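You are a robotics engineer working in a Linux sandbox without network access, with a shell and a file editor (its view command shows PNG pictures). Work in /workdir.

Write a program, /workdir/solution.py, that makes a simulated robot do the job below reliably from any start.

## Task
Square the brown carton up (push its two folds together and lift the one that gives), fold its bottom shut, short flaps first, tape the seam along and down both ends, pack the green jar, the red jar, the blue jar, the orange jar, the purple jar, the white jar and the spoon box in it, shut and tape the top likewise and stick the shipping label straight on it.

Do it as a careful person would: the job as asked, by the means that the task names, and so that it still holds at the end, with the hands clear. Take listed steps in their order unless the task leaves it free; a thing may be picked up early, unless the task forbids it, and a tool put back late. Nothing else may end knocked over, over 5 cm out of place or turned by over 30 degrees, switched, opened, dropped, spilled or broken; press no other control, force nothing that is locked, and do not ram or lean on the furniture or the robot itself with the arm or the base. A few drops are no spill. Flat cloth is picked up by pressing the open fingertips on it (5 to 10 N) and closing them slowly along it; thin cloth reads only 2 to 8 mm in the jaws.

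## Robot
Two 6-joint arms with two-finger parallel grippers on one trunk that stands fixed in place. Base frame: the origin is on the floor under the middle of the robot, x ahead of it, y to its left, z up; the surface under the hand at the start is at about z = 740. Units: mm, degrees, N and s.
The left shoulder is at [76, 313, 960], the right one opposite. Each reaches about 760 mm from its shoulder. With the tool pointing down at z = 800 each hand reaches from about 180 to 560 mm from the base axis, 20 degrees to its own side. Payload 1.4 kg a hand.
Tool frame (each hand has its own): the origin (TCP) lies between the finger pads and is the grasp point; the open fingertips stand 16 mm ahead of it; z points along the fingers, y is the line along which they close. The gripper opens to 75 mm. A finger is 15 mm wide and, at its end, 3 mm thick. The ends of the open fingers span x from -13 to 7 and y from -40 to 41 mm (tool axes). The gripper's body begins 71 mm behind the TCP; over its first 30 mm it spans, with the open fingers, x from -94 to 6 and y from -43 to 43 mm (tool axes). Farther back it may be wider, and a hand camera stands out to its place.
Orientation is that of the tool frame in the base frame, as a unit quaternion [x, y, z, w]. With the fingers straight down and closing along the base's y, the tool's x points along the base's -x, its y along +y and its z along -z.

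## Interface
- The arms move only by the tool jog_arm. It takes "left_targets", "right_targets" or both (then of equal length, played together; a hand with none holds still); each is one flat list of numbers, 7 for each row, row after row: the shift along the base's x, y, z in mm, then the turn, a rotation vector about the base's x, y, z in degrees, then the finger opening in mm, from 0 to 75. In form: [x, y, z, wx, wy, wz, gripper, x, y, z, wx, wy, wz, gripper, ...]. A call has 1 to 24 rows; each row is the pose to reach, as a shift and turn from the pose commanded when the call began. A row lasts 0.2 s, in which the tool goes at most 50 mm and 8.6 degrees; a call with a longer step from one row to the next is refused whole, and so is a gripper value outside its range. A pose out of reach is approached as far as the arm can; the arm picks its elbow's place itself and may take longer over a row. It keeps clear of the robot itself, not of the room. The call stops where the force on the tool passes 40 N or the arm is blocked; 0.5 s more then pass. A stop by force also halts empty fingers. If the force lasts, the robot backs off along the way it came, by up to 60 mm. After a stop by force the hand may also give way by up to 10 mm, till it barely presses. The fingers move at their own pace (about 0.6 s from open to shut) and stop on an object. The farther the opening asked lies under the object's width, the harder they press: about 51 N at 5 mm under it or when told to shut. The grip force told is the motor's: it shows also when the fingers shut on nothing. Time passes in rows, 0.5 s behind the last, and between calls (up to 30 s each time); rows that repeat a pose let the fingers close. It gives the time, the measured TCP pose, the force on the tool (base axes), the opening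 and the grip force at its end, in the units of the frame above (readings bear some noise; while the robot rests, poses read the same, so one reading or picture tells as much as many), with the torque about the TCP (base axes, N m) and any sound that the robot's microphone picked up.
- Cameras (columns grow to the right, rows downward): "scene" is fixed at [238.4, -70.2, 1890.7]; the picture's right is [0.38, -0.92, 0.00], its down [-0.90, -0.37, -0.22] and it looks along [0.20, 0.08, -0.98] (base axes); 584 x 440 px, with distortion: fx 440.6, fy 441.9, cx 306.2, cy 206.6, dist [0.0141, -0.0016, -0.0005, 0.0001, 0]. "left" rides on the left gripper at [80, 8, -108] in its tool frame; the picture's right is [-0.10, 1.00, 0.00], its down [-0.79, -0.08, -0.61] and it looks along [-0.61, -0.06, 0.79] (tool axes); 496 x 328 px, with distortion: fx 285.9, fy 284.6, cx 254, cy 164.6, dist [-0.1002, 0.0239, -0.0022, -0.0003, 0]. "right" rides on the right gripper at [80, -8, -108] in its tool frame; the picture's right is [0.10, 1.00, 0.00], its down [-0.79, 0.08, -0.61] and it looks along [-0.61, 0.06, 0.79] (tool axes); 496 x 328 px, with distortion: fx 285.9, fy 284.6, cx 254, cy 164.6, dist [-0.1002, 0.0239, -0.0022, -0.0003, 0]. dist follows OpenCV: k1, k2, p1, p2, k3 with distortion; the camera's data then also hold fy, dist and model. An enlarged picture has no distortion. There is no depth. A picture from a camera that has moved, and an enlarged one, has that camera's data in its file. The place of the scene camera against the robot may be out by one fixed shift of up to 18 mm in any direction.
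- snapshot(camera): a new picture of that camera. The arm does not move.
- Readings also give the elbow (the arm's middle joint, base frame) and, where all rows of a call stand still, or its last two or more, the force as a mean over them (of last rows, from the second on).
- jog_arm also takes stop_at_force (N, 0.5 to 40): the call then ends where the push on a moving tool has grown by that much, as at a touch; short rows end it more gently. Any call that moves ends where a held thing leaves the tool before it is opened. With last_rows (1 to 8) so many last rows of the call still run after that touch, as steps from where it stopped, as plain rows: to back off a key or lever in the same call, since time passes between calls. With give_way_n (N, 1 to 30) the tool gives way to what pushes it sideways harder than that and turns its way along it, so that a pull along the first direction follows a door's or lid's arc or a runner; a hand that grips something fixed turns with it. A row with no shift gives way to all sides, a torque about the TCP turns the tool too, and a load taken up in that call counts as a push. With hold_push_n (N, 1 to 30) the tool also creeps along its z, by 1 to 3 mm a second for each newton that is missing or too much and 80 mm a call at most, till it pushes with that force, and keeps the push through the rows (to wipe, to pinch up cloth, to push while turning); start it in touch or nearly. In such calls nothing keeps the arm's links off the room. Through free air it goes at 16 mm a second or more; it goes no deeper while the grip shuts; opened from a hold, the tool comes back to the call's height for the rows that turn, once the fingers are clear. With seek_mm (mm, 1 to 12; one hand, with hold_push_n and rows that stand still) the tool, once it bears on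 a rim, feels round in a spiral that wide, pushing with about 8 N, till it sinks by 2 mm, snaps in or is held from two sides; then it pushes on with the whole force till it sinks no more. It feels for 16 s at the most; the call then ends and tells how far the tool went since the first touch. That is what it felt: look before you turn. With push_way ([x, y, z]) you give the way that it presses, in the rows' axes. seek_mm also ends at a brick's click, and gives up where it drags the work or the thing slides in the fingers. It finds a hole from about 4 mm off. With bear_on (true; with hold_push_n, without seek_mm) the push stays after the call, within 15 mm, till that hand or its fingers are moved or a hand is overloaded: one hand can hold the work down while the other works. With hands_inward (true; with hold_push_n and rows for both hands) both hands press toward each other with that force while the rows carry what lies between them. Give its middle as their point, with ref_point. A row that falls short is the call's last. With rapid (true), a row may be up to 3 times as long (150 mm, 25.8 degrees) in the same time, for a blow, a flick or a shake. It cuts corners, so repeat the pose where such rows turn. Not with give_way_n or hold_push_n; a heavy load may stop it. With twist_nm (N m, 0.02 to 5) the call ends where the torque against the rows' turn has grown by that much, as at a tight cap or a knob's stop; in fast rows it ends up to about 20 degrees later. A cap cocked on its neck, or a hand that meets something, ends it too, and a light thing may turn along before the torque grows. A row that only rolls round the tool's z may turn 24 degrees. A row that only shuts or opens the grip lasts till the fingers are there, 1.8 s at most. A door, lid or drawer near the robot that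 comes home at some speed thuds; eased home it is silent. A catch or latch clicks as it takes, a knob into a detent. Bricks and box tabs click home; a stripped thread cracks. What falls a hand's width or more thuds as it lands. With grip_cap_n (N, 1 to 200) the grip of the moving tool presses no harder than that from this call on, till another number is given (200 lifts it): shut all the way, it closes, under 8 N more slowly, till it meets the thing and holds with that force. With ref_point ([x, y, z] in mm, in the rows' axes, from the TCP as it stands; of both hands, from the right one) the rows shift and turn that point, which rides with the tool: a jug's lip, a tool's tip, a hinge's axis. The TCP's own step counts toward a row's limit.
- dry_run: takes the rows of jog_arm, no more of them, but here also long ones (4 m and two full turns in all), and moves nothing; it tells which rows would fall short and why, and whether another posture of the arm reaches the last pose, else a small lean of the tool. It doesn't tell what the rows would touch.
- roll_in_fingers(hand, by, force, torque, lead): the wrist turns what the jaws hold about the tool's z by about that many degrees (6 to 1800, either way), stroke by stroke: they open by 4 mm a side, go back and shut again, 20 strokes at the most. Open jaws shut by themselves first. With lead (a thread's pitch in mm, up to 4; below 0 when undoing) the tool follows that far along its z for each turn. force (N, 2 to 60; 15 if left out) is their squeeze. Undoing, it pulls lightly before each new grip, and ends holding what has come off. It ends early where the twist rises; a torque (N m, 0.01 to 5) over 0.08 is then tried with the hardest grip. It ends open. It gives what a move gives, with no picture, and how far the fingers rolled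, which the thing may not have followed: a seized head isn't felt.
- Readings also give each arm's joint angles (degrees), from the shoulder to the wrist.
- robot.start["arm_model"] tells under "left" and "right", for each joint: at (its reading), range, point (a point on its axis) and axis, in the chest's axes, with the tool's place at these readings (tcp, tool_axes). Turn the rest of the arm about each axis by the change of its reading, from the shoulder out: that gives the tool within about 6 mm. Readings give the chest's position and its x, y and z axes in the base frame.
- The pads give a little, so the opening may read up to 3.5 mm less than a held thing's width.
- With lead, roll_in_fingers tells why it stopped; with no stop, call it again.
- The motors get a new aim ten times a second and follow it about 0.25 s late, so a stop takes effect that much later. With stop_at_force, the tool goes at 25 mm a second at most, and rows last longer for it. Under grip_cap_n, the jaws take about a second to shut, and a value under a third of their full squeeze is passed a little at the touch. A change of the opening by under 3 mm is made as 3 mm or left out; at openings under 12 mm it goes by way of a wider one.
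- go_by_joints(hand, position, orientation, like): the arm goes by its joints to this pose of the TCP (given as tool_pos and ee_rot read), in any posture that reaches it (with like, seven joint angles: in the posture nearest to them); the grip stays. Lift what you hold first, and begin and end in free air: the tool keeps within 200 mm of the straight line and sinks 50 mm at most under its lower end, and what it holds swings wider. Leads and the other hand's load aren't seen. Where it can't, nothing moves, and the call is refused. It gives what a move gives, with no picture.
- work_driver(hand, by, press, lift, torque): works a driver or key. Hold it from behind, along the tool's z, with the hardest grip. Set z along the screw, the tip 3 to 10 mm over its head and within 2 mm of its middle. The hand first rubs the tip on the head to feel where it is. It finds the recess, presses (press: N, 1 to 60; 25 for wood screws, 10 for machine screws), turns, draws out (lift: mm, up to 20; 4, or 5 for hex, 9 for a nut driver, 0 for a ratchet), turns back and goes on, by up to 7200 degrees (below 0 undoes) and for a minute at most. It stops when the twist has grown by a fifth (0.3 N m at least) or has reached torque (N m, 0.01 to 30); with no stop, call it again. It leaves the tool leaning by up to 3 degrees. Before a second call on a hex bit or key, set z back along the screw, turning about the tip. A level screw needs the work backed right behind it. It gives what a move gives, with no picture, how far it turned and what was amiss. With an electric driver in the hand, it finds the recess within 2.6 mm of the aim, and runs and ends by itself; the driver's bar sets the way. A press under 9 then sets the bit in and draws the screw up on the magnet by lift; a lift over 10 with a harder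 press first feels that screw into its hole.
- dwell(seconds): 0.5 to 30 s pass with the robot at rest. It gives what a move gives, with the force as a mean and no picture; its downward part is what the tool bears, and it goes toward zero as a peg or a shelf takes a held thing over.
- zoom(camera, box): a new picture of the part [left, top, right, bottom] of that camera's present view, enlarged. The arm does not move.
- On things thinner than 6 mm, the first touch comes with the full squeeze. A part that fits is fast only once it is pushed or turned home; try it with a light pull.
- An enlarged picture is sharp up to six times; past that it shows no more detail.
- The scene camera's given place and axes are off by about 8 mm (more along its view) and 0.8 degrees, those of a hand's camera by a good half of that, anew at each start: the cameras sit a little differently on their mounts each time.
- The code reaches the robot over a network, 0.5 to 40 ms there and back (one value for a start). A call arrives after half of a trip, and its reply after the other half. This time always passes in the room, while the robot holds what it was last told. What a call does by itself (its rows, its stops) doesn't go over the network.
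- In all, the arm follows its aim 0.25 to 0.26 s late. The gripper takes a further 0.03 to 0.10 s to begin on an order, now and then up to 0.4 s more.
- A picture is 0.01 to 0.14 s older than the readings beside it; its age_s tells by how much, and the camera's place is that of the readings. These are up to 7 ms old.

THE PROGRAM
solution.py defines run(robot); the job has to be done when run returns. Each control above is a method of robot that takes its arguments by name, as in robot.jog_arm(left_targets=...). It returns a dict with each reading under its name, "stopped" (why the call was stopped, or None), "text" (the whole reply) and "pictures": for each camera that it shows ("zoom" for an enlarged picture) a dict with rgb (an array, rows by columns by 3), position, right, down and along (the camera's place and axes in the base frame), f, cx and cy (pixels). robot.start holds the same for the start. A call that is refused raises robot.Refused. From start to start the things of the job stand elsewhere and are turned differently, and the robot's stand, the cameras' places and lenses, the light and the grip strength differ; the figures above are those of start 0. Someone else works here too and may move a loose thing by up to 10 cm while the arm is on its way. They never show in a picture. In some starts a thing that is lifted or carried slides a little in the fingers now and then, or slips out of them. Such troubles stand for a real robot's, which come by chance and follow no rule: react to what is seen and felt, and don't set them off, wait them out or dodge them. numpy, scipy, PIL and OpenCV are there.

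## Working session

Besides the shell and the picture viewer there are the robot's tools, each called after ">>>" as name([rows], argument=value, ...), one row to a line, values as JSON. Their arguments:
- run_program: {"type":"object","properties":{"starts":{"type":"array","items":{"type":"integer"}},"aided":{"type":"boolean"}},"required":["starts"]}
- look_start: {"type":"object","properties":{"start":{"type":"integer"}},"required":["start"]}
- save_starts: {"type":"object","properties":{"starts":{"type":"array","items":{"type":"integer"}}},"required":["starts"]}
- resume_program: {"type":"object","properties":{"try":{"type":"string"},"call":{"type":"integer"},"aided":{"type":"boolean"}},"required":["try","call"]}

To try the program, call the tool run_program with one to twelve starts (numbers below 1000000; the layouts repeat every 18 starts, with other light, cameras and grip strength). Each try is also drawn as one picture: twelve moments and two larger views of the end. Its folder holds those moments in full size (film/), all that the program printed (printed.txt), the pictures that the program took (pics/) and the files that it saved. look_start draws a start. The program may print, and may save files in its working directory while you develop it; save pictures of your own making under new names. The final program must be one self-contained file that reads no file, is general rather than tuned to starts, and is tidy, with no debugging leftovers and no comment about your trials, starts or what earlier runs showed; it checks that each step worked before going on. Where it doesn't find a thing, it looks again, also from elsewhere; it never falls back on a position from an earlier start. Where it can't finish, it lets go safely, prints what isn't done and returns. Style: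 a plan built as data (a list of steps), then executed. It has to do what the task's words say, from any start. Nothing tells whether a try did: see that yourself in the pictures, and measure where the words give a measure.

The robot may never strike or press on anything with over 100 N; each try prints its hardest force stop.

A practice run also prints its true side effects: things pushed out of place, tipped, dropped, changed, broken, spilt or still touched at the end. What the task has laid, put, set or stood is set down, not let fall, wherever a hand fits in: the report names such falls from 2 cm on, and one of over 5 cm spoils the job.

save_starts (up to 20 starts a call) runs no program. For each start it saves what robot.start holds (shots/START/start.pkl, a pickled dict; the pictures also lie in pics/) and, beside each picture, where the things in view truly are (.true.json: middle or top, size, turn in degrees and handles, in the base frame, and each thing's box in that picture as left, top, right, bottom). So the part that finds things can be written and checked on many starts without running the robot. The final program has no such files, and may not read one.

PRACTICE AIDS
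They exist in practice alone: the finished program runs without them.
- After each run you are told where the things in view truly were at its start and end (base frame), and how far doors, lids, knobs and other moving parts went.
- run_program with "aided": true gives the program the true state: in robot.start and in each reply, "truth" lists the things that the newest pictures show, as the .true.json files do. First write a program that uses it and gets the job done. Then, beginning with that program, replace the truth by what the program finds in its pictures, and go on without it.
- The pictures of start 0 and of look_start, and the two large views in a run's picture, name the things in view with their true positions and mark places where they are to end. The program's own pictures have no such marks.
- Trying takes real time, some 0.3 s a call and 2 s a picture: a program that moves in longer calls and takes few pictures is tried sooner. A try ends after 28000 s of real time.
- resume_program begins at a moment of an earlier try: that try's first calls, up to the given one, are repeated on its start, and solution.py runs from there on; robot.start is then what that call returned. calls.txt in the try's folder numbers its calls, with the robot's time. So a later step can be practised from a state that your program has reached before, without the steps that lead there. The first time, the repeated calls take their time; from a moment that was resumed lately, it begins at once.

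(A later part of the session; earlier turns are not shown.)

```bash
cd /workdir; cat src/e_sight.py src/f_calibrate.py
```

```text
# ---------------------------------------------------------------------------------------------
# Seeing with the hand cameras
# ---------------------------------------------------------------------------------------------

GRIPPER_PLATE = np.hstack(choices(x=(-94, 7), y=(-70, 70), z=(-67, -80)))


def camera_pose(picture):
    pose = shift(picture['position'])
    pose[:3, :3] = Rotation.from_matrix(np.transpose([picture[axis] for axis in ('right', 'down', 'along')])).as_matrix()
    return pose


def corners(solid):
    """Points (..., n, 3) whose hull is the solid."""
    around = np.arange(11, 360, 22.5 if solid.rounding else 90).repeat(2)
    outward = vec(cos(around), sin(around), np.resize([1, -1], len(around)))
    rounding = solid.rounding * (X + Y)
    return at(solid.pose[..., None, :, :], np.sign(outward) * (solid.half - rounding) + outward * rounding)


def paint(canvas, pixels, ink):
    cv2.fillConvexPoly(canvas, cv2.convexHull(np.int32(pixels * 16)), ink, shift=4)


def grown(mask, radius):
    return cv2.dilate(mask, cv2.getStructuringElement(cv2.MORPH_ELLIPSE, (2 * radius + 1,) * 2))


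class View:
    """One picture, freed of distortion, and where it was taken from. `clear` is 0 where the robot is in the way."""

    def __init__(self, picture):
        self.pose = self.reading = camera_pose(picture)
        self.focus, self.centre = vec(picture['f'], picture['fy']), vec(picture['cx'], picture['cy'])
        lens = np.vstack([np.c_[np.diag(self.focus), self.centre], Z])
        rgb = np.asarray(picture['rgb'], 'uint8')
        pixels, _ = cv2.initUndistortRectifyMap(lens, np.array(picture['dist'], float), None, lens,
                                                rgb.shape[1::-1], cv2.CV_32FC2)
        self.rgb = cv2.remap(rgb, pixels, None, cv2.INTER_CUBIC, borderMode=cv2.BORDER_REPLICATE)
        self.clear = np.ones(rgb.shape[:2], 'float32')

    def hide(self, hulls, margin):
        self.clear = self.clear * (1 - grown(self.covered(hulls), margin))

    def hide_balls(self, balls, margin):
        balls = balls[at(inv(self.pose), balls[:, :3])[:, 2] > 40]
        self.hide(corners(Solid(shift(balls[:, :3]), balls[:, None, 3:] + 6)), margin)

    def project(self, points):
        """The pixels (column, row) of points; those behind the camera land far outside the picture."""
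        local = (points - place(self.pose)) @ self.pose[:3, :3]
        flat = local[..., :2] / np.maximum(local[..., 2:], np.abs(local[..., :2]).max(-1, keepdims=True) / 20)
        return flat * self.focus + self.centre

    def sample(self, image, points):
        """The values of an image of this view at a grid (rows, columns, 3) of points; 0 out of sight."""
        return cv2.remap(image, self.project(points).astype('float32'), None, cv2.INTER_LINEAR)

    def covered(self, hulls):
        """1 where the picture shows the hull of any of these sets of points."""
        mask = np.zeros(self.rgb.shape[:2], 'uint8')
        for points in hulls:
            if (at(inv(self.pose), points)[:, 2] > 0).any():
                paint(mask, self.project(points), 1)
        return mask

    def tints(self):
        """Each pixel's tint: the logarithms of red to green, green to blue and brightness, less the table's."""
        red, green, blue = np.log(cv2.GaussianBlur(np.float32(self.rgb), (0, 0), 0.7) + 4).transpose(2, 0, 1)
        tints = np.dstack([red - green, green - blue, (red + green + blue) / 12])
        pixels, table = tints[::4, ::4][self.clear[::4, ::4] > 0], np.zeros(3)
        for reach in (0.14, 0.1, 0.1):
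            apart = norm(pixels[:, :2] - table[:2])
            grey = pixels[apart <= max(reach, apart.min())]
            table = np.median(grey[grey[:, 2] >= np.percentile(grey[:, 2], 85) - 0.12], 0)
        return np.float32(tints - table)


class HandView(View):
    def __init__(self, arm, picture):
        super().__init__(picture)
        self.hand, self.joints = arm.hand, arm.joints
        finger = FINGER_EDGES * vec(1, 1.3, 1) + arm.width / 2 * Y
        self.hide((at(arm.reading, part) for part in (finger, finger * vec(1, -1, 1), GRIPPER_PLATE)), 11)
        self.pose = self.corrected(arm.errors)

    def corrected(self, errors):
        """The camera's true pose, given the errors of its arm."""
        return (true_pose(self.hand, self.joints, errors) @ inv(forward(self.hand, self.joints))
                @ self.reading @ twist(errors[..., CAMERA]))


def overview(cell):
    """A view from the fixed camera above the table."""
    view = View(cell.call('snapshot', camera='scene')['pictures']['scene'])
    view.pose = cell.scene_error @ view.reading
    for arm in cell.arms.values():
        view.hide_balls(arm.balls(arm.pose), 2)
    return view


def plane_grid(frame, half_x, half_y, step):
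    """A grid of points on a frame's x-y plane, laid out as seen from above with x upward."""
    x, y = np.arange(half_x, -half_x - 1e-6, -step), np.arange(half_y, -half_y - 1e-6, -step)
    return at(frame, vec(x[:, None], y, 0))


def camera_ways(cell, hand, targets, distances):
    """Tool poses that show one of the targets above the fingertips, their merits and their slopes."""
    c = choices(target=range(len(targets)), distance=distances, azimuth=range(-120, 121, 20),
                slope=(30, 42, 54, 66, 78), roll=range(-90, 91, 30))
    targets = np.asarray(targets, float)[c.target.astype(int)]
    cameras = (shift(targets) @ rot(Z, c.azimuth) @ rot(Y, c.slope - 90) @ shift(0, 0, c.distance)
               @ rot(Z, 90 + c.roll) @ rot(X, 180 - 13))
    poses = cameras @ inv(cell.arms[hand].mount)
    joint, free = cell.room(hand, poses, 75)
    shoulder_loaded = flex(hand, inverse(hand, poses[:, 0]))[:, 1] > PLAY[1] + 0.05
    good = (joint > 6) & (free > 25) & shoulder_loaded
    good[good] = gap_between(arm_balls(hand, poses[good, 0], 75), cell.arms[OTHER[hand]].balls()) > 40
    return poses[good, 0], cameras[good, 0], c.slope[good, 0]


def take_view(cell, hand, pose=None):
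    if pose is not None:
        cell.travel(hand, pose, 75)
    cell.call('dwell', seconds=0.5)
    view = HandView(cell.arms[hand], cell.call('snapshot', camera=hand)['pictures'][hand])
    view.hide_balls(cell.arms[OTHER[hand]].balls(), 11)
    return view


def take_views(cell, hand, poses):
    """Views from all these poses, the nearest first."""
    arm, poses, views = cell.arms[hand], list(poses), []
    while poses:
        poses.sort(key=lambda pose: -np.abs(arm.joints_for(pose) - arm.joints).max())
        views.append(take_view(cell, hand, poses.pop()))
    return views


def in_sight(arm, cameras, points):
    """How well (0 to 1) each of the points lies inside the free part of the picture from each camera pose."""
    inside = cv2.distanceTransform(np.pad(np.uint8(arm.sight.clear), 1), cv2.DIST_L2, 3)
    return arm.sight.sample(np.minimum(inside / 20, 1), at(arm.sight.pose @ inv(cameras)[:, None], points))


def scan(cell, hand, points, count):
    """Views that between them show all the points from high above."""
    poses, cameras, _ = camera_ways(cell, hand, points[::len(points) // 20], (320, 420))
    lines = place(cameras)[:, None] - points
    worth = in_sight(cell.arms[hand], cameras, points) * unit(lines)[..., 2] ** 4 * np.minimum(1, 400 / norm(lines)) ** 2
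    picks = []
    for _ in range(count):
        picks.append(np.exp(-3 * (worth + worth[picks].sum(0))).sum(-1).argmin())
    return take_views(cell, hand, poses[picks])


def look(cell, hand, points, distance, name=None, unlike=()):
    """A steep view of the points, past everything but the named thing, from another side than the views `unlike`."""
    arm, target = cell.arms[hand], (points.min(0) + points.max(0)) / 2
    poses, cameras, slopes = camera_ways(cell, hand, [target], distance * vec(1, 1.15, 1.35, 1.6, 1.9))
    expect(len(poses), f'the {hand} camera cannot get there')
    lines = place(cameras) - target
    sight = np.pad(target + lines[:, None] * np.linspace(0.1, 0.9, 17)[:, None], ((0, 0), (0, 0), (0, 1)))
    free = np.minimum(gap(sight, cell.solids('table', name)), gap_between(sight, cell.arms[OTHER[hand]].balls()) / 3)
    costs = (2 * norm(lines) / distance - slopes / 30 - np.minimum(free, 25) / 8
             - 8 * in_sight(arm, cameras, points).mean(-1) + np.abs(arm.joints_for(poses) - arm.joints).max(-1) / 80)
    for view in unlike:
        costs += np.maximum(0, 3 - 5 * norm(unit(lines) - unit(place(view.pose) - target)))
    return take_view(cell, hand, poses[costs.argmin()])




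# ---------------------------------------------------------------------------------------------
# Finding the errors of both arms' readings, from many views of the carton and the board
# ---------------------------------------------------------------------------------------------

LIKELY_ERRORS = vec(0.6, 0.4, 0.6, 2, 2, 2.5, 3, 3, 6, 0.3, 0.3, 0.3, 9, 3, 1.5, 0.3, 0.45, 0)
LIKELY_WOBBLE = vec(0.1, 0, 0, 0, 0, 0, 0.35, 0.35, 0.35, 0.07, 0.07, 0.07)
WOBBLY = np.flatnonzero(LIKELY_WOBBLE)
FOCUS, TOUCH_POINT = 286, vec(-4.5, 0, TIP)
TOUCH_LEVEL = TABLE - 0.6


def plane_features(view, grid):
    """The SIFT features of a view that is rectified onto a plane: pixels, descriptions and places."""
    image = view.sample(cv2.cvtColor(view.rgb, cv2.COLOR_RGB2GRAY), grid)
    mask = cv2.erode((view.sample(view.clear, grid) > 0.99).astype('uint8'), np.ones((9, 9)))
    sift = cv2.SIFT_create(500, contrastThreshold=0.01, enable_precise_upscale=True)
    marks, descriptions = sift.detectAndCompute(image, mask)
    spots = np.reshape([mark.pt for mark in marks], (-1, 2))
    points = grid[0, 0] + spots @ [grid[0, 1] - grid[0, 0], grid[1, 0] - grid[0, 0]]
    return spots, descriptions, points


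def plane_tracks(views, grid):
    """Points of a plane that show in several views: for each sighting its view, its point's number and place."""
    features = [plane_features(view, grid) for view in views]
    firsts = np.cumsum([0] + [len(spots) for spots, _, _ in features])
    links = [(0, 0)]
    for i, j in itertools.combinations(np.flatnonzero(np.diff(firsts) > 10), 2):
        pairs = np.array([(a.queryIdx, a.trainIdx) for a, b in cv2.BFMatcher().knnMatch(features[i][1], features[j][1], 2)
                          if a.distance < 0.8 * b.distance], int).reshape(-1, 2)
        pairs = pairs[norm(features[i][0][pairs[:, 0]] - features[j][0][pairs[:, 1]]) < 140]
        if len(pairs) >= 10:
            _, agree = cv2.findHomography(features[i][0][pairs[:, 0]], features[j][0][pairs[:, 1]], cv2.RANSAC, 1.3)
            if agree is not None and agree.sum() >= 10:
                links += list(pairs[agree.ravel() > 0] + firsts[[i, j]])
    graph = sparse.coo_matrix((np.ones(len(links)), np.transpose(links)), (firsts[-1] + 1,) * 2)
    point = sparse.csgraph.connected_components(graph, directed=False)[1][:-1]
    view = np.repeat(np.arange(len(views)), np.diff(firsts))
    _, twin, repeats = np.unique(point * len(views) + view, return_inverse=True, return_counts=True)
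    good = repeats[twin] == 1
    good &= np.bincount(point, good)[point] >= 3
    return view[good], point[good], np.vstack([points for _, _, points in features])[good]


def blocks(values, columns):
    """A sparse matrix with one of these blocks in each row of blocks."""
    return sparse.bsr_matrix((values, columns, np.arange(len(values) + 1)))


Sightings = namedtuple('Sightings', 'view point ray places plane')


def match_up(views, grids):
    """The sightings of points on several planes, with the points' rough places and planes."""
    tracks = [plane_tracks(views, grid) for grid in grids]
    view, point, places = (np.concatenate(parts) for parts in zip(*tracks))
    plane = np.repeat(np.arange(len(grids)), [len(track[0]) for track in tracks])
    _, first, point = np.unique(point * len(grids) + plane, return_index=True, return_inverse=True)
    rays = unit(at(inv(np.array([one.pose for one in views]))[view], places))
    return Sightings(view, point, rays, places[first], plane[first])


def adjust(views, sightings, on_carton=0, touches=()):
    """Bundle adjustment: the arms' errors that bring the rays together, the points, and the misses in pixels.

    The points `on_carton` are known to lie on the flat carton, and at the readings `touches`
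    (hand, joints) the fingertips were on the table.
    """
    view, point, rays = (part[sightings.view < len(views)] for part in sightings[:3])
    points = sightings.places
    size = len(USUAL_ERRORS)
    likely = np.r_[np.tile(LIKELY_ERRORS, 2), np.tile(LIKELY_WOBBLE[WOBBLY], len(views))]
    numbers, nudges = np.zeros(len(likely)), np.vstack([0 * likely, 0.01 * np.eye(len(likely))])
    for tolerance in np.maximum(0.5, 40 * 0.6 ** np.arange(13)):
        left, right, *wobbles = np.split((numbers + nudges) * likely, np.r_[size, 2 * size:len(likely):len(WOBBLY)], 1)
        errors = {'left': USUAL_ERRORS + left, 'right': USUAL_ERRORS + right}
        cameras, *nudged = np.stack([one.corrected(errors[one.hand] + wobble @ np.eye(size)[WOBBLY])
                                     for one, wobble in zip(views, wobbles)], 1)
        effects = np.array([np.c_[place(poses - cameras), np.radians(turn_between(cameras, poses))].ravel()
                            for poses in nudged]).T[:6 * view.max() + 6] / 0.01
        heights = np.reshape([at(true_pose(hand, joints, errors[hand]), TOUCH_POINT)[:, 2] - TOUCH_LEVEL
                              for hand, joints in touches], (-1, len(nudges))) / 0.4
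        by_touch = (heights[:, 1:] - heights[:, :1]) / 0.01

        ways, lines = along(cameras[view], rays), points[point] - place(cameras)[view]
        misses = FOCUS * (unit(lines) - ways)
        weights = 2.5 / np.hypot(1, norm(misses) / tolerance)[:, None, None]
        by_shift = FOCUS * (np.eye(3) - ways[:, :, None] * ways[:, None]) / norm(lines)[:, None, None]
        by_camera = blocks(weights * np.concatenate([-by_shift, FOCUS * np.cross(np.eye(3), ways[:, None])], 2), view)
        by_point, weighted = blocks(weights * by_shift, point), (weights[:, 0] * misses).ravel()
        above = points[:, 2] - TABLE - FLAT_HEIGHT
        firm = 0.3 * on_carton / (1 + (above / tolerance / 2) ** 2)
        spread = blocks(np.linalg.inv((by_point.T @ by_point).data + firm[:, None, None] * np.diag(Z) + 1e-6 * np.eye(3)),
                        np.arange(len(points)))
        pull, link = by_point.T @ weighted + np.outer(firm * above, Z).ravel(), by_camera.T @ by_point

        curvature = effects.T @ (by_camera.T @ by_camera - link @ spread @ link.T).toarray() @ effects
        slope = effects.T @ (by_camera.T @ weighted - link @ (spread @ pull))
        step = -np.linalg.solve(curvature + by_touch.T @ by_touch + np.eye(len(likely)),
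                                slope + by_touch.T @ heights[:, 0] + numbers)
        numbers = numbers + step
        points = points - (spread @ (pull + link.T @ (effects @ step))).reshape(-1, 3)
    return {hand: errors[hand][0] for hand in HANDS}, points, norm(misses)


def scene_error(view, rays, points):
    """How the fixed camera's true pose differs from its given one, from its rays to known points."""
    def misses(numbers):
        seen = unit(at(inv(view.reading @ twist(numbers)), points))
        return np.r_[FOCUS * (seen - rays).ravel(), numbers / vec(30, 30, 30, 2, 2, 2)]

    numbers = np.zeros(6)
    for scale in (10, 2, 0.3):
        numbers = least_squares(misses, numbers, loss='cauchy', f_scale=scale).x
    return view.reading @ twist(numbers) @ inv(view.reading)


def varied_views(cell, hand, targets, count):
    """Views of the targets in postures that differ as much as they can."""
    arm = cell.arms[hand]
    poses = camera_ways(cell, hand, targets, (250, 320, 400, 500))[0]
    joints = arm.joints_for(poses) * vec(1, 1, 1, 1, 1, 0.6)
    poses, joints = (part[joint_room(arm.joints_for(poses)) > 10] for part in (poses, joints))
    picks = [norm(joints - joints.mean(0)).argmin()]
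    while len(picks) < count:
        picks.append(norm(joints[:, None] - joints[picks]).min(1).argmax())
    return take_views(cell, hand, poses[picks])
```

```bash
cd /workdir; cat src/g_find.py src/h_survey.py
```

```text
# ---------------------------------------------------------------------------------------------
# Finding things: their outlines are laid over the patches of their colour
# ---------------------------------------------------------------------------------------------

TINTS = {'card': (0.18, 0.25), 'slate': (-0.08, -0.11, -0.23), 'yellow': (0.14, 0.86, -0.08),
         'green': (-0.55, 0.53, -0.18), 'red': (1.0, 0.05, -0.2), 'blue': (-0.47, -0.48, -0.165),
         'orange': (0.57, 0.7, -0.135), 'purple': (0.36, -0.63, -0.15)}


def likeness(tints, colour):
    """From 1 where a tint is of this colour to -1 where it is of another."""
    if colour == 'white':
        return np.clip(np.minimum(2 - norm(tints[..., :2]) / 0.07, 2 + tints[..., 2] / 0.04), -1, 1)
    wanted, least = np.float32(TINTS[colour]), 0.68 if colour == 'card' else 0.5
    tints = tints[..., :len(wanted)]
    strength = tints @ wanted / (wanted @ wanted)
    aside = norm(tints - strength[..., None] * wanted) / norm(wanted)
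    return np.clip(4 * np.min([strength - least, 2.3 - strength, 0.5 * strength + 0.1 - aside], 0), -1, 1)


class Outline:
    """Lays the outline of a thing over views. Its shape maps numbers to solids, and to others that hide them."""

    def __init__(self, views, colour, shape, masks):
        self.views, self.shape = views, shape
        self.likeness = [likeness(view.tints(), colour) * view.clear * (1 - grown(view.covered(map(corners, masks)), 3))
                         for view in views]

    def sums(self, numbers):
        """For each row of numbers, the sum of the likeness within the outline."""
        solids, hiding = self.shape(*np.transpose(numbers))
        hulls = [np.broadcast_to(points, (len(numbers), *points.shape[-2:])) for points in map(corners, solids + hiding)]
        totals = np.zeros(len(numbers))
        for view, image in zip(self.views, self.likeness):
            canvas = np.zeros(image.shape, 'uint8')
            for row, parts in enumerate(zip(*map(view.project, hulls))):
                for number, pixels in enumerate(parts):
                    paint(canvas, pixels, int(number < len(solids)))
                left, top, width, height = cv2.boundingRect(canvas)
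                window = np.s_[top:top + height, left:left + width]
                totals[row] += np.einsum('ij,ij', image[window], canvas[window])
                canvas[window] = 0
        return totals

    def fit(self, starts, steps, firmness=0):
        """The numbers that cover the most of the colour, and how much that is.

        The search begins at the best of the `starts`; `firmness` holds each number toward 0.
        """
        def worth(numbers):
            return self.sums(numbers) - (firmness * numbers ** 2).sum(-1)

        numbers, steps = starts[worth(starts).argmax()], np.diag(steps)
        for scale in 0.5 ** np.arange(7):
            for _ in range(10):
                here, *around = worth(numbers + scale * np.vstack([0 * numbers, steps, -steps]))
                more, less = np.split(np.array(around), 2)
                if max(around) <= here:
                    break
                moves = np.where(more > less, 1, -1) * (np.maximum(more, less) > here)
                moves = np.array([moves, moves * (np.maximum(more, less) == max(around))])
                tries = numbers + scale * moves @ steps
                numbers = tries[worth(tries).argmax()]
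        return numbers, worth(numbers[None])[0]

    def agreement(self, numbers):
        """The share of the outline along which the colour does end."""
        steps = []
        for view, likeness in zip(self.views, self.likeness):
            shown, hiding = (view.covered(map(corners, solids)) for solids in self.shape(*numbers))
            inside, seen = shown & ~hiding, np.float32(likeness != 0)
            (near, near_weight), (far, far_weight) = (
                [cv2.blur(image * side, (11, 11))[grown(inside, 1) > inside] for image in (likeness, seen)]
                for side in (inside, 1 - inside))
            both = np.minimum(near_weight, far_weight) > 0.3
            steps += list(near[both] / near_weight[both] - far[both] / far_weight[both])
        return (np.array(steps) > 0.45).sum() / (len(steps) + 10)


def moved(pose, x, y, yaw):
    """A pose shifted over the table and turned about the upright through its origin."""
    return shift(place(pose) + vec(x, y, 0)) @ rot(Z, yaw) @ shift(-place(pose)) @ pose


def around(reach, step, yaws=(0,), more=0):
    """Starts for a search: shifts up to this far, turns, and `more` numbers that begin at 0."""
    shifts = np.arange(-(reach // step), reach // step + 1) * step
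    return np.pad(np.hstack(choices(x=shifts, y=shifts, yaw=yaws)), ((0, 0), (0, more)))


LID_RADIUS = 22


def lid_maps(views, grid, step):
    """For a level grid: how round an edge runs about each point at a lid's radius, and the tint within."""
    span = np.arange(-(26 // step), 26 // step + 1) * step
    offsets = span + 1j * span[:, None]
    ring = np.exp(-((np.abs(offsets) - LID_RADIUS) / max(1, step)) ** 2 + 2j * np.angle(offsets))
    ring, disc = ring / np.abs(ring).sum(), np.float32(np.abs(offsets) < 15)
    rounds, tints, weights = 0, 0, 1e-6
    for view in views:
        image, seen = view.sample(view.tints() * np.float32([1, 1, 4]), grid), view.sample(view.clear, grid) > 0.99
        down, right = np.gradient(image, step, axis=(0, 1))
        edges = ((right + 1j * down) ** 2).sum(-1)
        edges = seen * edges / (np.abs(edges) + 0.02 ** 2)
        weight = cv2.filter2D(np.float32(seen), -1, np.abs(ring)) ** 4 * unit(place(view.pose) - grid)[..., 2] ** 4
        rounds = rounds + weight * (cv2.filter2D(edges.real, -1, ring.real) + cv2.filter2D(edges.imag, -1, ring.imag))
        tints = tints + weight[..., None] * cv2.filter2D(image, -1, disc / disc.sum()) * vec(1, 1, 0.25)
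        weights = weights + weight
    return rounds / np.maximum(weights, 0.2), tints / weights[..., None]


Found = namedtuple('Found', 'pose sure more worth', defaults=((), 0))


def outline_search(cell, name, colour, shape, yaws, angles=()):
    """A search for a thing near a pose. Its shape may take angles too, which are near the given ones."""
    def search(views, near, reach=110):
        outline = Outline(views, colour,
                          lambda x, y, yaw, *more: shape(moved(near, x, y, yaw), *map(np.add, more, angles)),
                          cell.solids('table', 'board', 'clutter', 'unknown', name))
        numbers, worth = outline.fit(around(reach, 22, yaws, len(angles)), [12, 12, 6] + [8] * len(angles),
                                     np.array([0, 0, 0] + [0.15] * len(angles)))
        print(f'<{name} {outline.agreement(numbers):.2f}>', end='')  #dbg
        return Found(moved(near, *numbers[:3]), outline.agreement(numbers) > 0.66, numbers[3:] + angles, worth)
    return search


def lid_scores(cell, name, rounds, tints, grid):
    """How much each point of the grid looks like the middle of this jar's lid."""
    return np.minimum(rounds, rounds * likeness(tints, name.split()[0])) * (cell.inside_table(grid) > -30)


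def item_search(cell, name):
    if name == SPOON_BOX:
        return outline_search(cell, name, 'yellow', lambda pose: (item_solids(name, pose), []), range(-90, 90, 30))

    def search(views, near, reach=125):
        grid = plane_grid(shift(place(near) + JAR_HEIGHT * Z), reach, reach, 1)
        scores = lid_scores(cell, name, *lid_maps(views, grid, 1), grid)
        return Found(shift(grid.reshape(-1, 3)[scores.argmax()] - JAR_HEIGHT * Z), scores.max() > 0.62)
    return search


def locate(cell, name, search, guess, hands, distance):
    """Looks for a thing where it should be, again from other sides, and then round about."""
    guesses = [moved(guess, x, y, 0) for x, y in ((0, 0), (0, 0), (130, 0), (0, -130), (-130, 0), (0, 130))]
    earlier = []
    for _ in range(8):
        near, views = guesses.pop(0), []
        for hand in hands:
            views.append(look(cell, hand, at(near @ inv(guess), cell.points(name)), distance, name, unlike=views + earlier))
            if hands.count(hand) == 1 or len(views) == len(hands):
                cell.go_home(hand)
        found, earlier = search(views, near), views
        if found.sure and norm(place(found.pose) - place(near)) < distance / 5:
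            return found
        guesses = [found.pose] * bool(found.sure) + guesses or [guess]
    raise Trouble(f'the {name} is not to be seen')


def sleeve_search(cell, angle):
    return outline_search(cell, 'carton', 'card', lambda base, opened: (sleeve_solids(base, opened if angle > 10 else angle), []),
                          (-24, -12, 0, 12, 24), [angle])


def find_sleeve(cell):
    """Finds the lying sleeve, and how far it stands open."""
    def search(views, near):
        return max((sleeve_search(cell, angle)(views, near) for angle in angles), key=lambda found: found.worth)

    angles = (FLAT_ANGLE, 35, 60, 90) if cell.opened > FLAT_ANGLE else (FLAT_ANGLE,)
    found = locate(cell, 'carton', search, cell.sleeve, HANDS, 400)
    cell.set_sleeve(found.pose, found.more[0])
    watch(cell)


def box_search(cell):
    def shape(box, *upper):
        return [*box_solids(box, upper, cell.lower), Solid(box, vec(LONG, SHORT, SHORT_WALL) / 2)], []
    return outline_search(cell, 'carton', 'card', shape, (-24, -12, 0, 12, 24), cell.upper)


def find_box(cell):
    """Finds the box, and the angles of those upper flaps that show in its outline."""
    hands = ['left'] * 2 if cell.arms['right'].load.name else HANDS
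    found = locate(cell, 'carton', box_search(cell), cell.box, hands, 400)
    cell.set_box(found.pose)
    watch(cell)
    return found.more


def gun_search(cell):
    def red_parts(gun):
        return [block(gun, (-58, -9.5, -13), (70, 9.5, 13)), drum(gun @ shift(128.7, 27.5, 24.5), 36, 1)], []
    return outline_search(cell, GUN, 'red', red_parts, range(-30, 31, 15))


def find_gun(cell):
    cell.set_thing(GUN, locate(cell, GUN, gun_search(cell), cell.poses[GUN], ['right'] * 2, 320).pose)
    if GUN not in cell.handled:
        cell.gun_home = cell.poses[GUN]


def label_search(cell):
    def feeder_round_label(label):
        return [block(label, (-24, -57, -LABEL_LEVEL), (84, 57, -1))], [label_solid(label)]
    return outline_search(cell, FEEDER, 'slate', feeder_round_label, range(-30, 31, 15))


def find_label(cell):
    cell.set_thing(FEEDER, locate(cell, FEEDER, label_search(cell), cell.poses[FEEDER], ['right'] * 2, 250).pose)


def find_item(cell, name):
    cell.set_thing(name, locate(cell, name, item_search(cell, name), cell.poses[name], ['left'], 260).pose)
def loose(cell):
    """The goods that stand on the table, the nearest to the work first."""
    return sorted(set(ITEMS) & set(cell.things), key=lambda name: norm(place(cell.poses[name]) - WORK))


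def watch(cell):
    """Takes a view from above to compare later ones with, and follows up goods that show at a new place."""
    cell.scene = overview(cell)
    for name in loose(cell):
        found = item_search(cell, name)([cell.scene], cell.poses[name])
        if found.sure and norm(place(found.pose - cell.poses[name])) > 18:
            print('watch', name, I(place(found.pose - cell.poses[name])))  #dbg
            cell.set_thing(name, found.pose)
            find_item(cell, name)


def expect_unmoved(cell):
    """The last look before touching the carton: no card may show where there was none before."""
    before, now = cell.scene, overview(cell)
    was_card = ndimage.binary_fill_holes(grown(np.uint8(likeness(before.tints(), 'card') > -0.3), 2))
    near = grown(now.covered([cell.points('carton')]), 45) * now.clear * before.clear
    strayed = ndimage.binary_opening((likeness(now.tints(), 'card') * near > 0.3) & ~was_card)
    print('strayed', strayed.sum(), end=' ')  #dbg
    expect(strayed.sum() < 60, 'the carton has been moved')




# ---------------------------------------------------------------------------------------------
# Getting to know the table
# ---------------------------------------------------------------------------------------------

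BOARD_LEAN, BOARD_SIZE, HIGHEST_THING = 57, vec(300, 420), 80
# Where to look first, from the middle of the flat carton.
BOARD_GUESS, GUN_GUESS, LABEL_GUESS = vec(265, 0, 0), vec(-50, -275, 0), vec(80, -430, 0)
Survey = namedtuple('Survey', 'views scene sightings on_carton')


def board_solid(foot, spare=0):
    """The leaning instruction board and the room behind it, from the middle of its foot."""
    half = BOARD_SIZE[1] / 2 + 5 + 10 * spare
    return block(foot @ rot(Y, -BOARD_LEAN), (0, -half, -250), (BOARD_SIZE[0] + spare, half, spare))


def flat_middle(cell):
    return at(cell.sleeve, -SHORT / 2 * Y)


def fit_flat(cell, views, reach):
    found = sleeve_search(cell, FLAT_ANGLE)(views, cell.sleeve, reach)
    cell.set_sleeve(found.pose, FLAT_ANGLE)
    return found.sure


def correct(cell, views, errors):
    for hand, arm in cell.arms.items():
        arm.errors = errors[hand]
        arm.aim = true_pose(hand, inverse(hand, arm.command), arm.errors)
    for view in views:
        view.pose = view.corrected(errors[view.hand])


def fit_board(foot, points):
    """The middle of the board's foot, from points of its print."""
    def local(numbers):
        return at(inv(moved(foot, numbers[0], 0, numbers[1]) @ rot(Y, -BOARD_LEAN)), points)

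    numbers = vec(0, 0)
    for scale in (30, 8, 2):
        numbers = least_squares(lambda numbers: local(numbers)[:, 2], numbers, loss='cauchy', f_scale=scale).x
    up, across, off = local(numbers).T
    across = np.sort(across[(np.abs(off) < 3) & (up > 25)])
    expect(len(across) > 30, 'the board is not to be seen')
    return moved(foot, numbers[0], 0, numbers[1]) @ shift(0, across[[1, -2]].mean(), 0)


def calibrate(cell):
    """Finds the flat carton and the board, and with their help the errors of the arms' readings."""
    cell.things['unknown'] = [block(np.eye(4), (150, -1500, 700), (1500, 1500, TABLE + HIGHEST_THING + 10))]
    cell.things['board'] = [board_solid(on_table(520, 0), 50)]
    cell.go_home('right', 'left')
    views = []
    for hand in HANDS:
        views += [look(cell, hand, vec(x, -SIDE[hand] * y, TABLE)[None], 450, 'unknown') for x, y in ((450, 150), (350, 0))]
        cell.go_home(hand)
    cell.sleeve = on_table(390, 85)
    fit_flat(cell, views, 200)
    foot = shift(flat_middle(cell) + BOARD_GUESS)
    cell.things['board'] = [board_solid(foot, 55)]
    board = foot @ rot(Y, -BOARD_LEAN) @ shift(BOARD_SIZE[0] / 2, 0, 0)
    for hand in HANDS:
        views += varied_views(cell, hand, [at(cell.sleeve, (10, -135, FLAT_HEIGHT))], 7)
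        views += varied_views(cell, hand, at(board, vec(-30, vec(-90, 90), 0)), 6)
        cell.go_home(hand)
    scene = overview(cell)
    grids = plane_grid(shift(flat_middle(cell) + FLAT_HEIGHT * Z), 180, 240, 0.8), plane_grid(board, 200, 300, 0.8)
    sightings = match_up([*views, scene], grids)
    errors, points, misses = adjust(views, sightings)
    expect(len(points) > 100 and np.median(misses) < 0.5, 'the pictures do not agree with each other')
    correct(cell, views, errors)
    fit_flat(cell, views[:11], 66)
    cell.things['board'] = [board_solid(fit_board(foot, points[sightings.plane == 1]))]
    x, y, _ = at(inv(cell.sleeve), points).T
    on_carton = (sightings.plane == 0) & (np.abs(x) < LONG_WALL / 2) & (np.abs(y + SHORT) < LONG / 2)
    cell.survey = Survey(views, scene, sightings, on_carton)
    settle(cell)


def settle(cell, touches=()):
    """Works out the errors of the arms and the fixed camera, and with them the carton's and the board's places."""
    views, scene, sightings, on_carton = cell.survey
    errors, points, _ = adjust(views, sightings, on_carton, touches)
    correct(cell, views, errors)
    own = sightings.view == len(views)
    cell.scene_error = scene_error(scene, sightings.ray[own], points[sightings.point[own]])
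    expect(fit_flat(cell, views[:11], 22), 'the flat carton is not to be seen')
    cell.flat = cell.sleeve
    cell.board = fit_board(shift(flat_middle(cell) + BOARD_GUESS), points[sightings.plane == 1])
    cell.things['board'] = [board_solid(cell.board)]


def map_clutter(cell, views):
    """Blocks round whatever else stands on the goods' side of the table."""
    grid = plane_grid(shift(flat_middle(cell) + vec(120, 440, 55)), 260, 300, 5)
    odd = seen = 0
    for view in views:
        free = view.clear * (1 - grown(view.covered(map(corners, cell.solids('table', 'unknown'))), 4))
        weight = view.sample(free, grid) * unit(place(view.pose) - grid)[..., 2] ** 4
        odd, seen = odd + weight * (norm(view.sample(view.tints(), grid)[..., :2]) > 0.15), seen + weight
    patches, count = ndimage.label(ndimage.binary_opening(odd > 0.6 * seen + 0.05, iterations=2))
    boxes = [cv2.minAreaRect(np.float32(grid[patches == number + 1, :2])) for number in range(count)]
    return [block(on_table(*middle, yaw), (-long / 2 - 5, -wide / 2 - 5, 0), (long / 2 + 5, wide / 2 + 5, HIGHEST_THING - 8))
            for middle, (long, wide), yaw in boxes if long * wide > 3000]


def footing(cell, names):
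    """The corners of the part of the table that these things span."""
    points = np.vstack([cell.points(name) for name in names])[:, :2]
    return np.array([points.min(0), points.max(0)])


def survey(cell):
    """Finds the tape gun, the label, the goods and what else stands near them."""
    middle = flat_middle(cell)
    cell.set_thing(GUN, shift(middle + GUN_GUESS + GUN_LEVEL * Z))
    find_gun(cell)
    cell.set_thing(FEEDER, shift(middle + LABEL_GUESS + LABEL_LEVEL * Z))
    find_label(cell)
    near, right = footing(cell, ['carton'])[0]
    cell.table = np.array([(near, right), (place(cell.board)[0] + 120, middle[1] + 540)])
    region = on_table(*cell.table.mean(0))
    points = plane_grid(region, *np.diff(cell.table, axis=0)[0] / 2, 30).reshape(-1, 3)
    bare = gap(np.c_[points, 0 * points[:, 0]][:, None], cell.solids('table', 'unknown')) > 15
    views = scan(cell, 'left', points[bare] + JAR_HEIGHT * Z, 8)
    cell.go_home('left')
    grid = plane_grid(region @ shift(0, 0, JAR_HEIGHT), 320, 400, 2)
    rounds, tints = lid_maps(cell.survey.views + views, grid, 2)
    for name in ITEMS[:-1]:
        scores = lid_scores(cell, name, rounds, tints, grid)
        print(name, round(scores.max(), 2), end=' ')  #dbg
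        cell.set_thing(name, shift(grid.reshape(-1, 3)[scores.argmax()] - JAR_HEIGHT * Z))
        if scores.max() < 0.5:
            find_item(cell, name)
    found = item_search(cell, SPOON_BOX)(views, region, 330)
    cell.set_thing(SPOON_BOX, found.pose)
    if not found.sure:
        find_item(cell, SPOON_BOX)
    cell.things['clutter'] = map_clutter(cell, views)
    cell.table = footing(cell, ('carton', FEEDER, *ITEMS))
    del cell.things['unknown']


def touch_table(cell, hand, wish):
    """Presses the fingertips lightly on a bare spot near the wished one, and tells the joints' readings there."""
    c = choices(x=range(200, 620, 20), y=range(-500, 501, 20))
    spots = on_table(c.x, c.y, atan2(c.y - BASE[hand][1], c.x - BASE[hand][0]))
    costs = np.where(cell.inside_table(place(spots)) > -10, norm(place(spots) - wish) / 150, np.inf)
    above, near = cell.choose(hand, spots @ shift(0, 0, vec(70, 5)) @ DOWN @ shift(-TOUCH_POINT), 0, costs).way
    cell.travel(hand, above, 0)
    cell.move(speed=15, hold=1, **{hand: Aim(near)})
    friction = max(0, -cell.felt(hand)[2])
    print('friction', round(friction, 1), end=' ')  #dbg
    expect(cell.press(hand, -Z, friction + 5, most=20) < 20, 'the fingertips did not meet the table')
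    joints = cell.arms[hand].joints
    print('touch', hand, at(cell.arms[hand].pose, TOUCH_POINT))  #dbg
    cell.move(speed=20, **{hand: Aim(above)})
    return hand, joints


def feel_table(cell):
    """Touches the table near and far with each hand, which settles the heights of the fingertips."""
    touches = []
    for hand in HANDS:
        touches += [touch_table(cell, hand, flat_middle(cell) + vec(x, -SIDE[hand] * y, 0))
                    for x, y in ((-110, 220), (150, 130))]
        cell.go_home(hand)
    settle(cell, touches)
    cell.survey = None
    print('after', [at(true_pose(h, j, cell.arms[h].errors), TOUCH_POINT)[2].round(1) for h, j in touches])  #dbg
```

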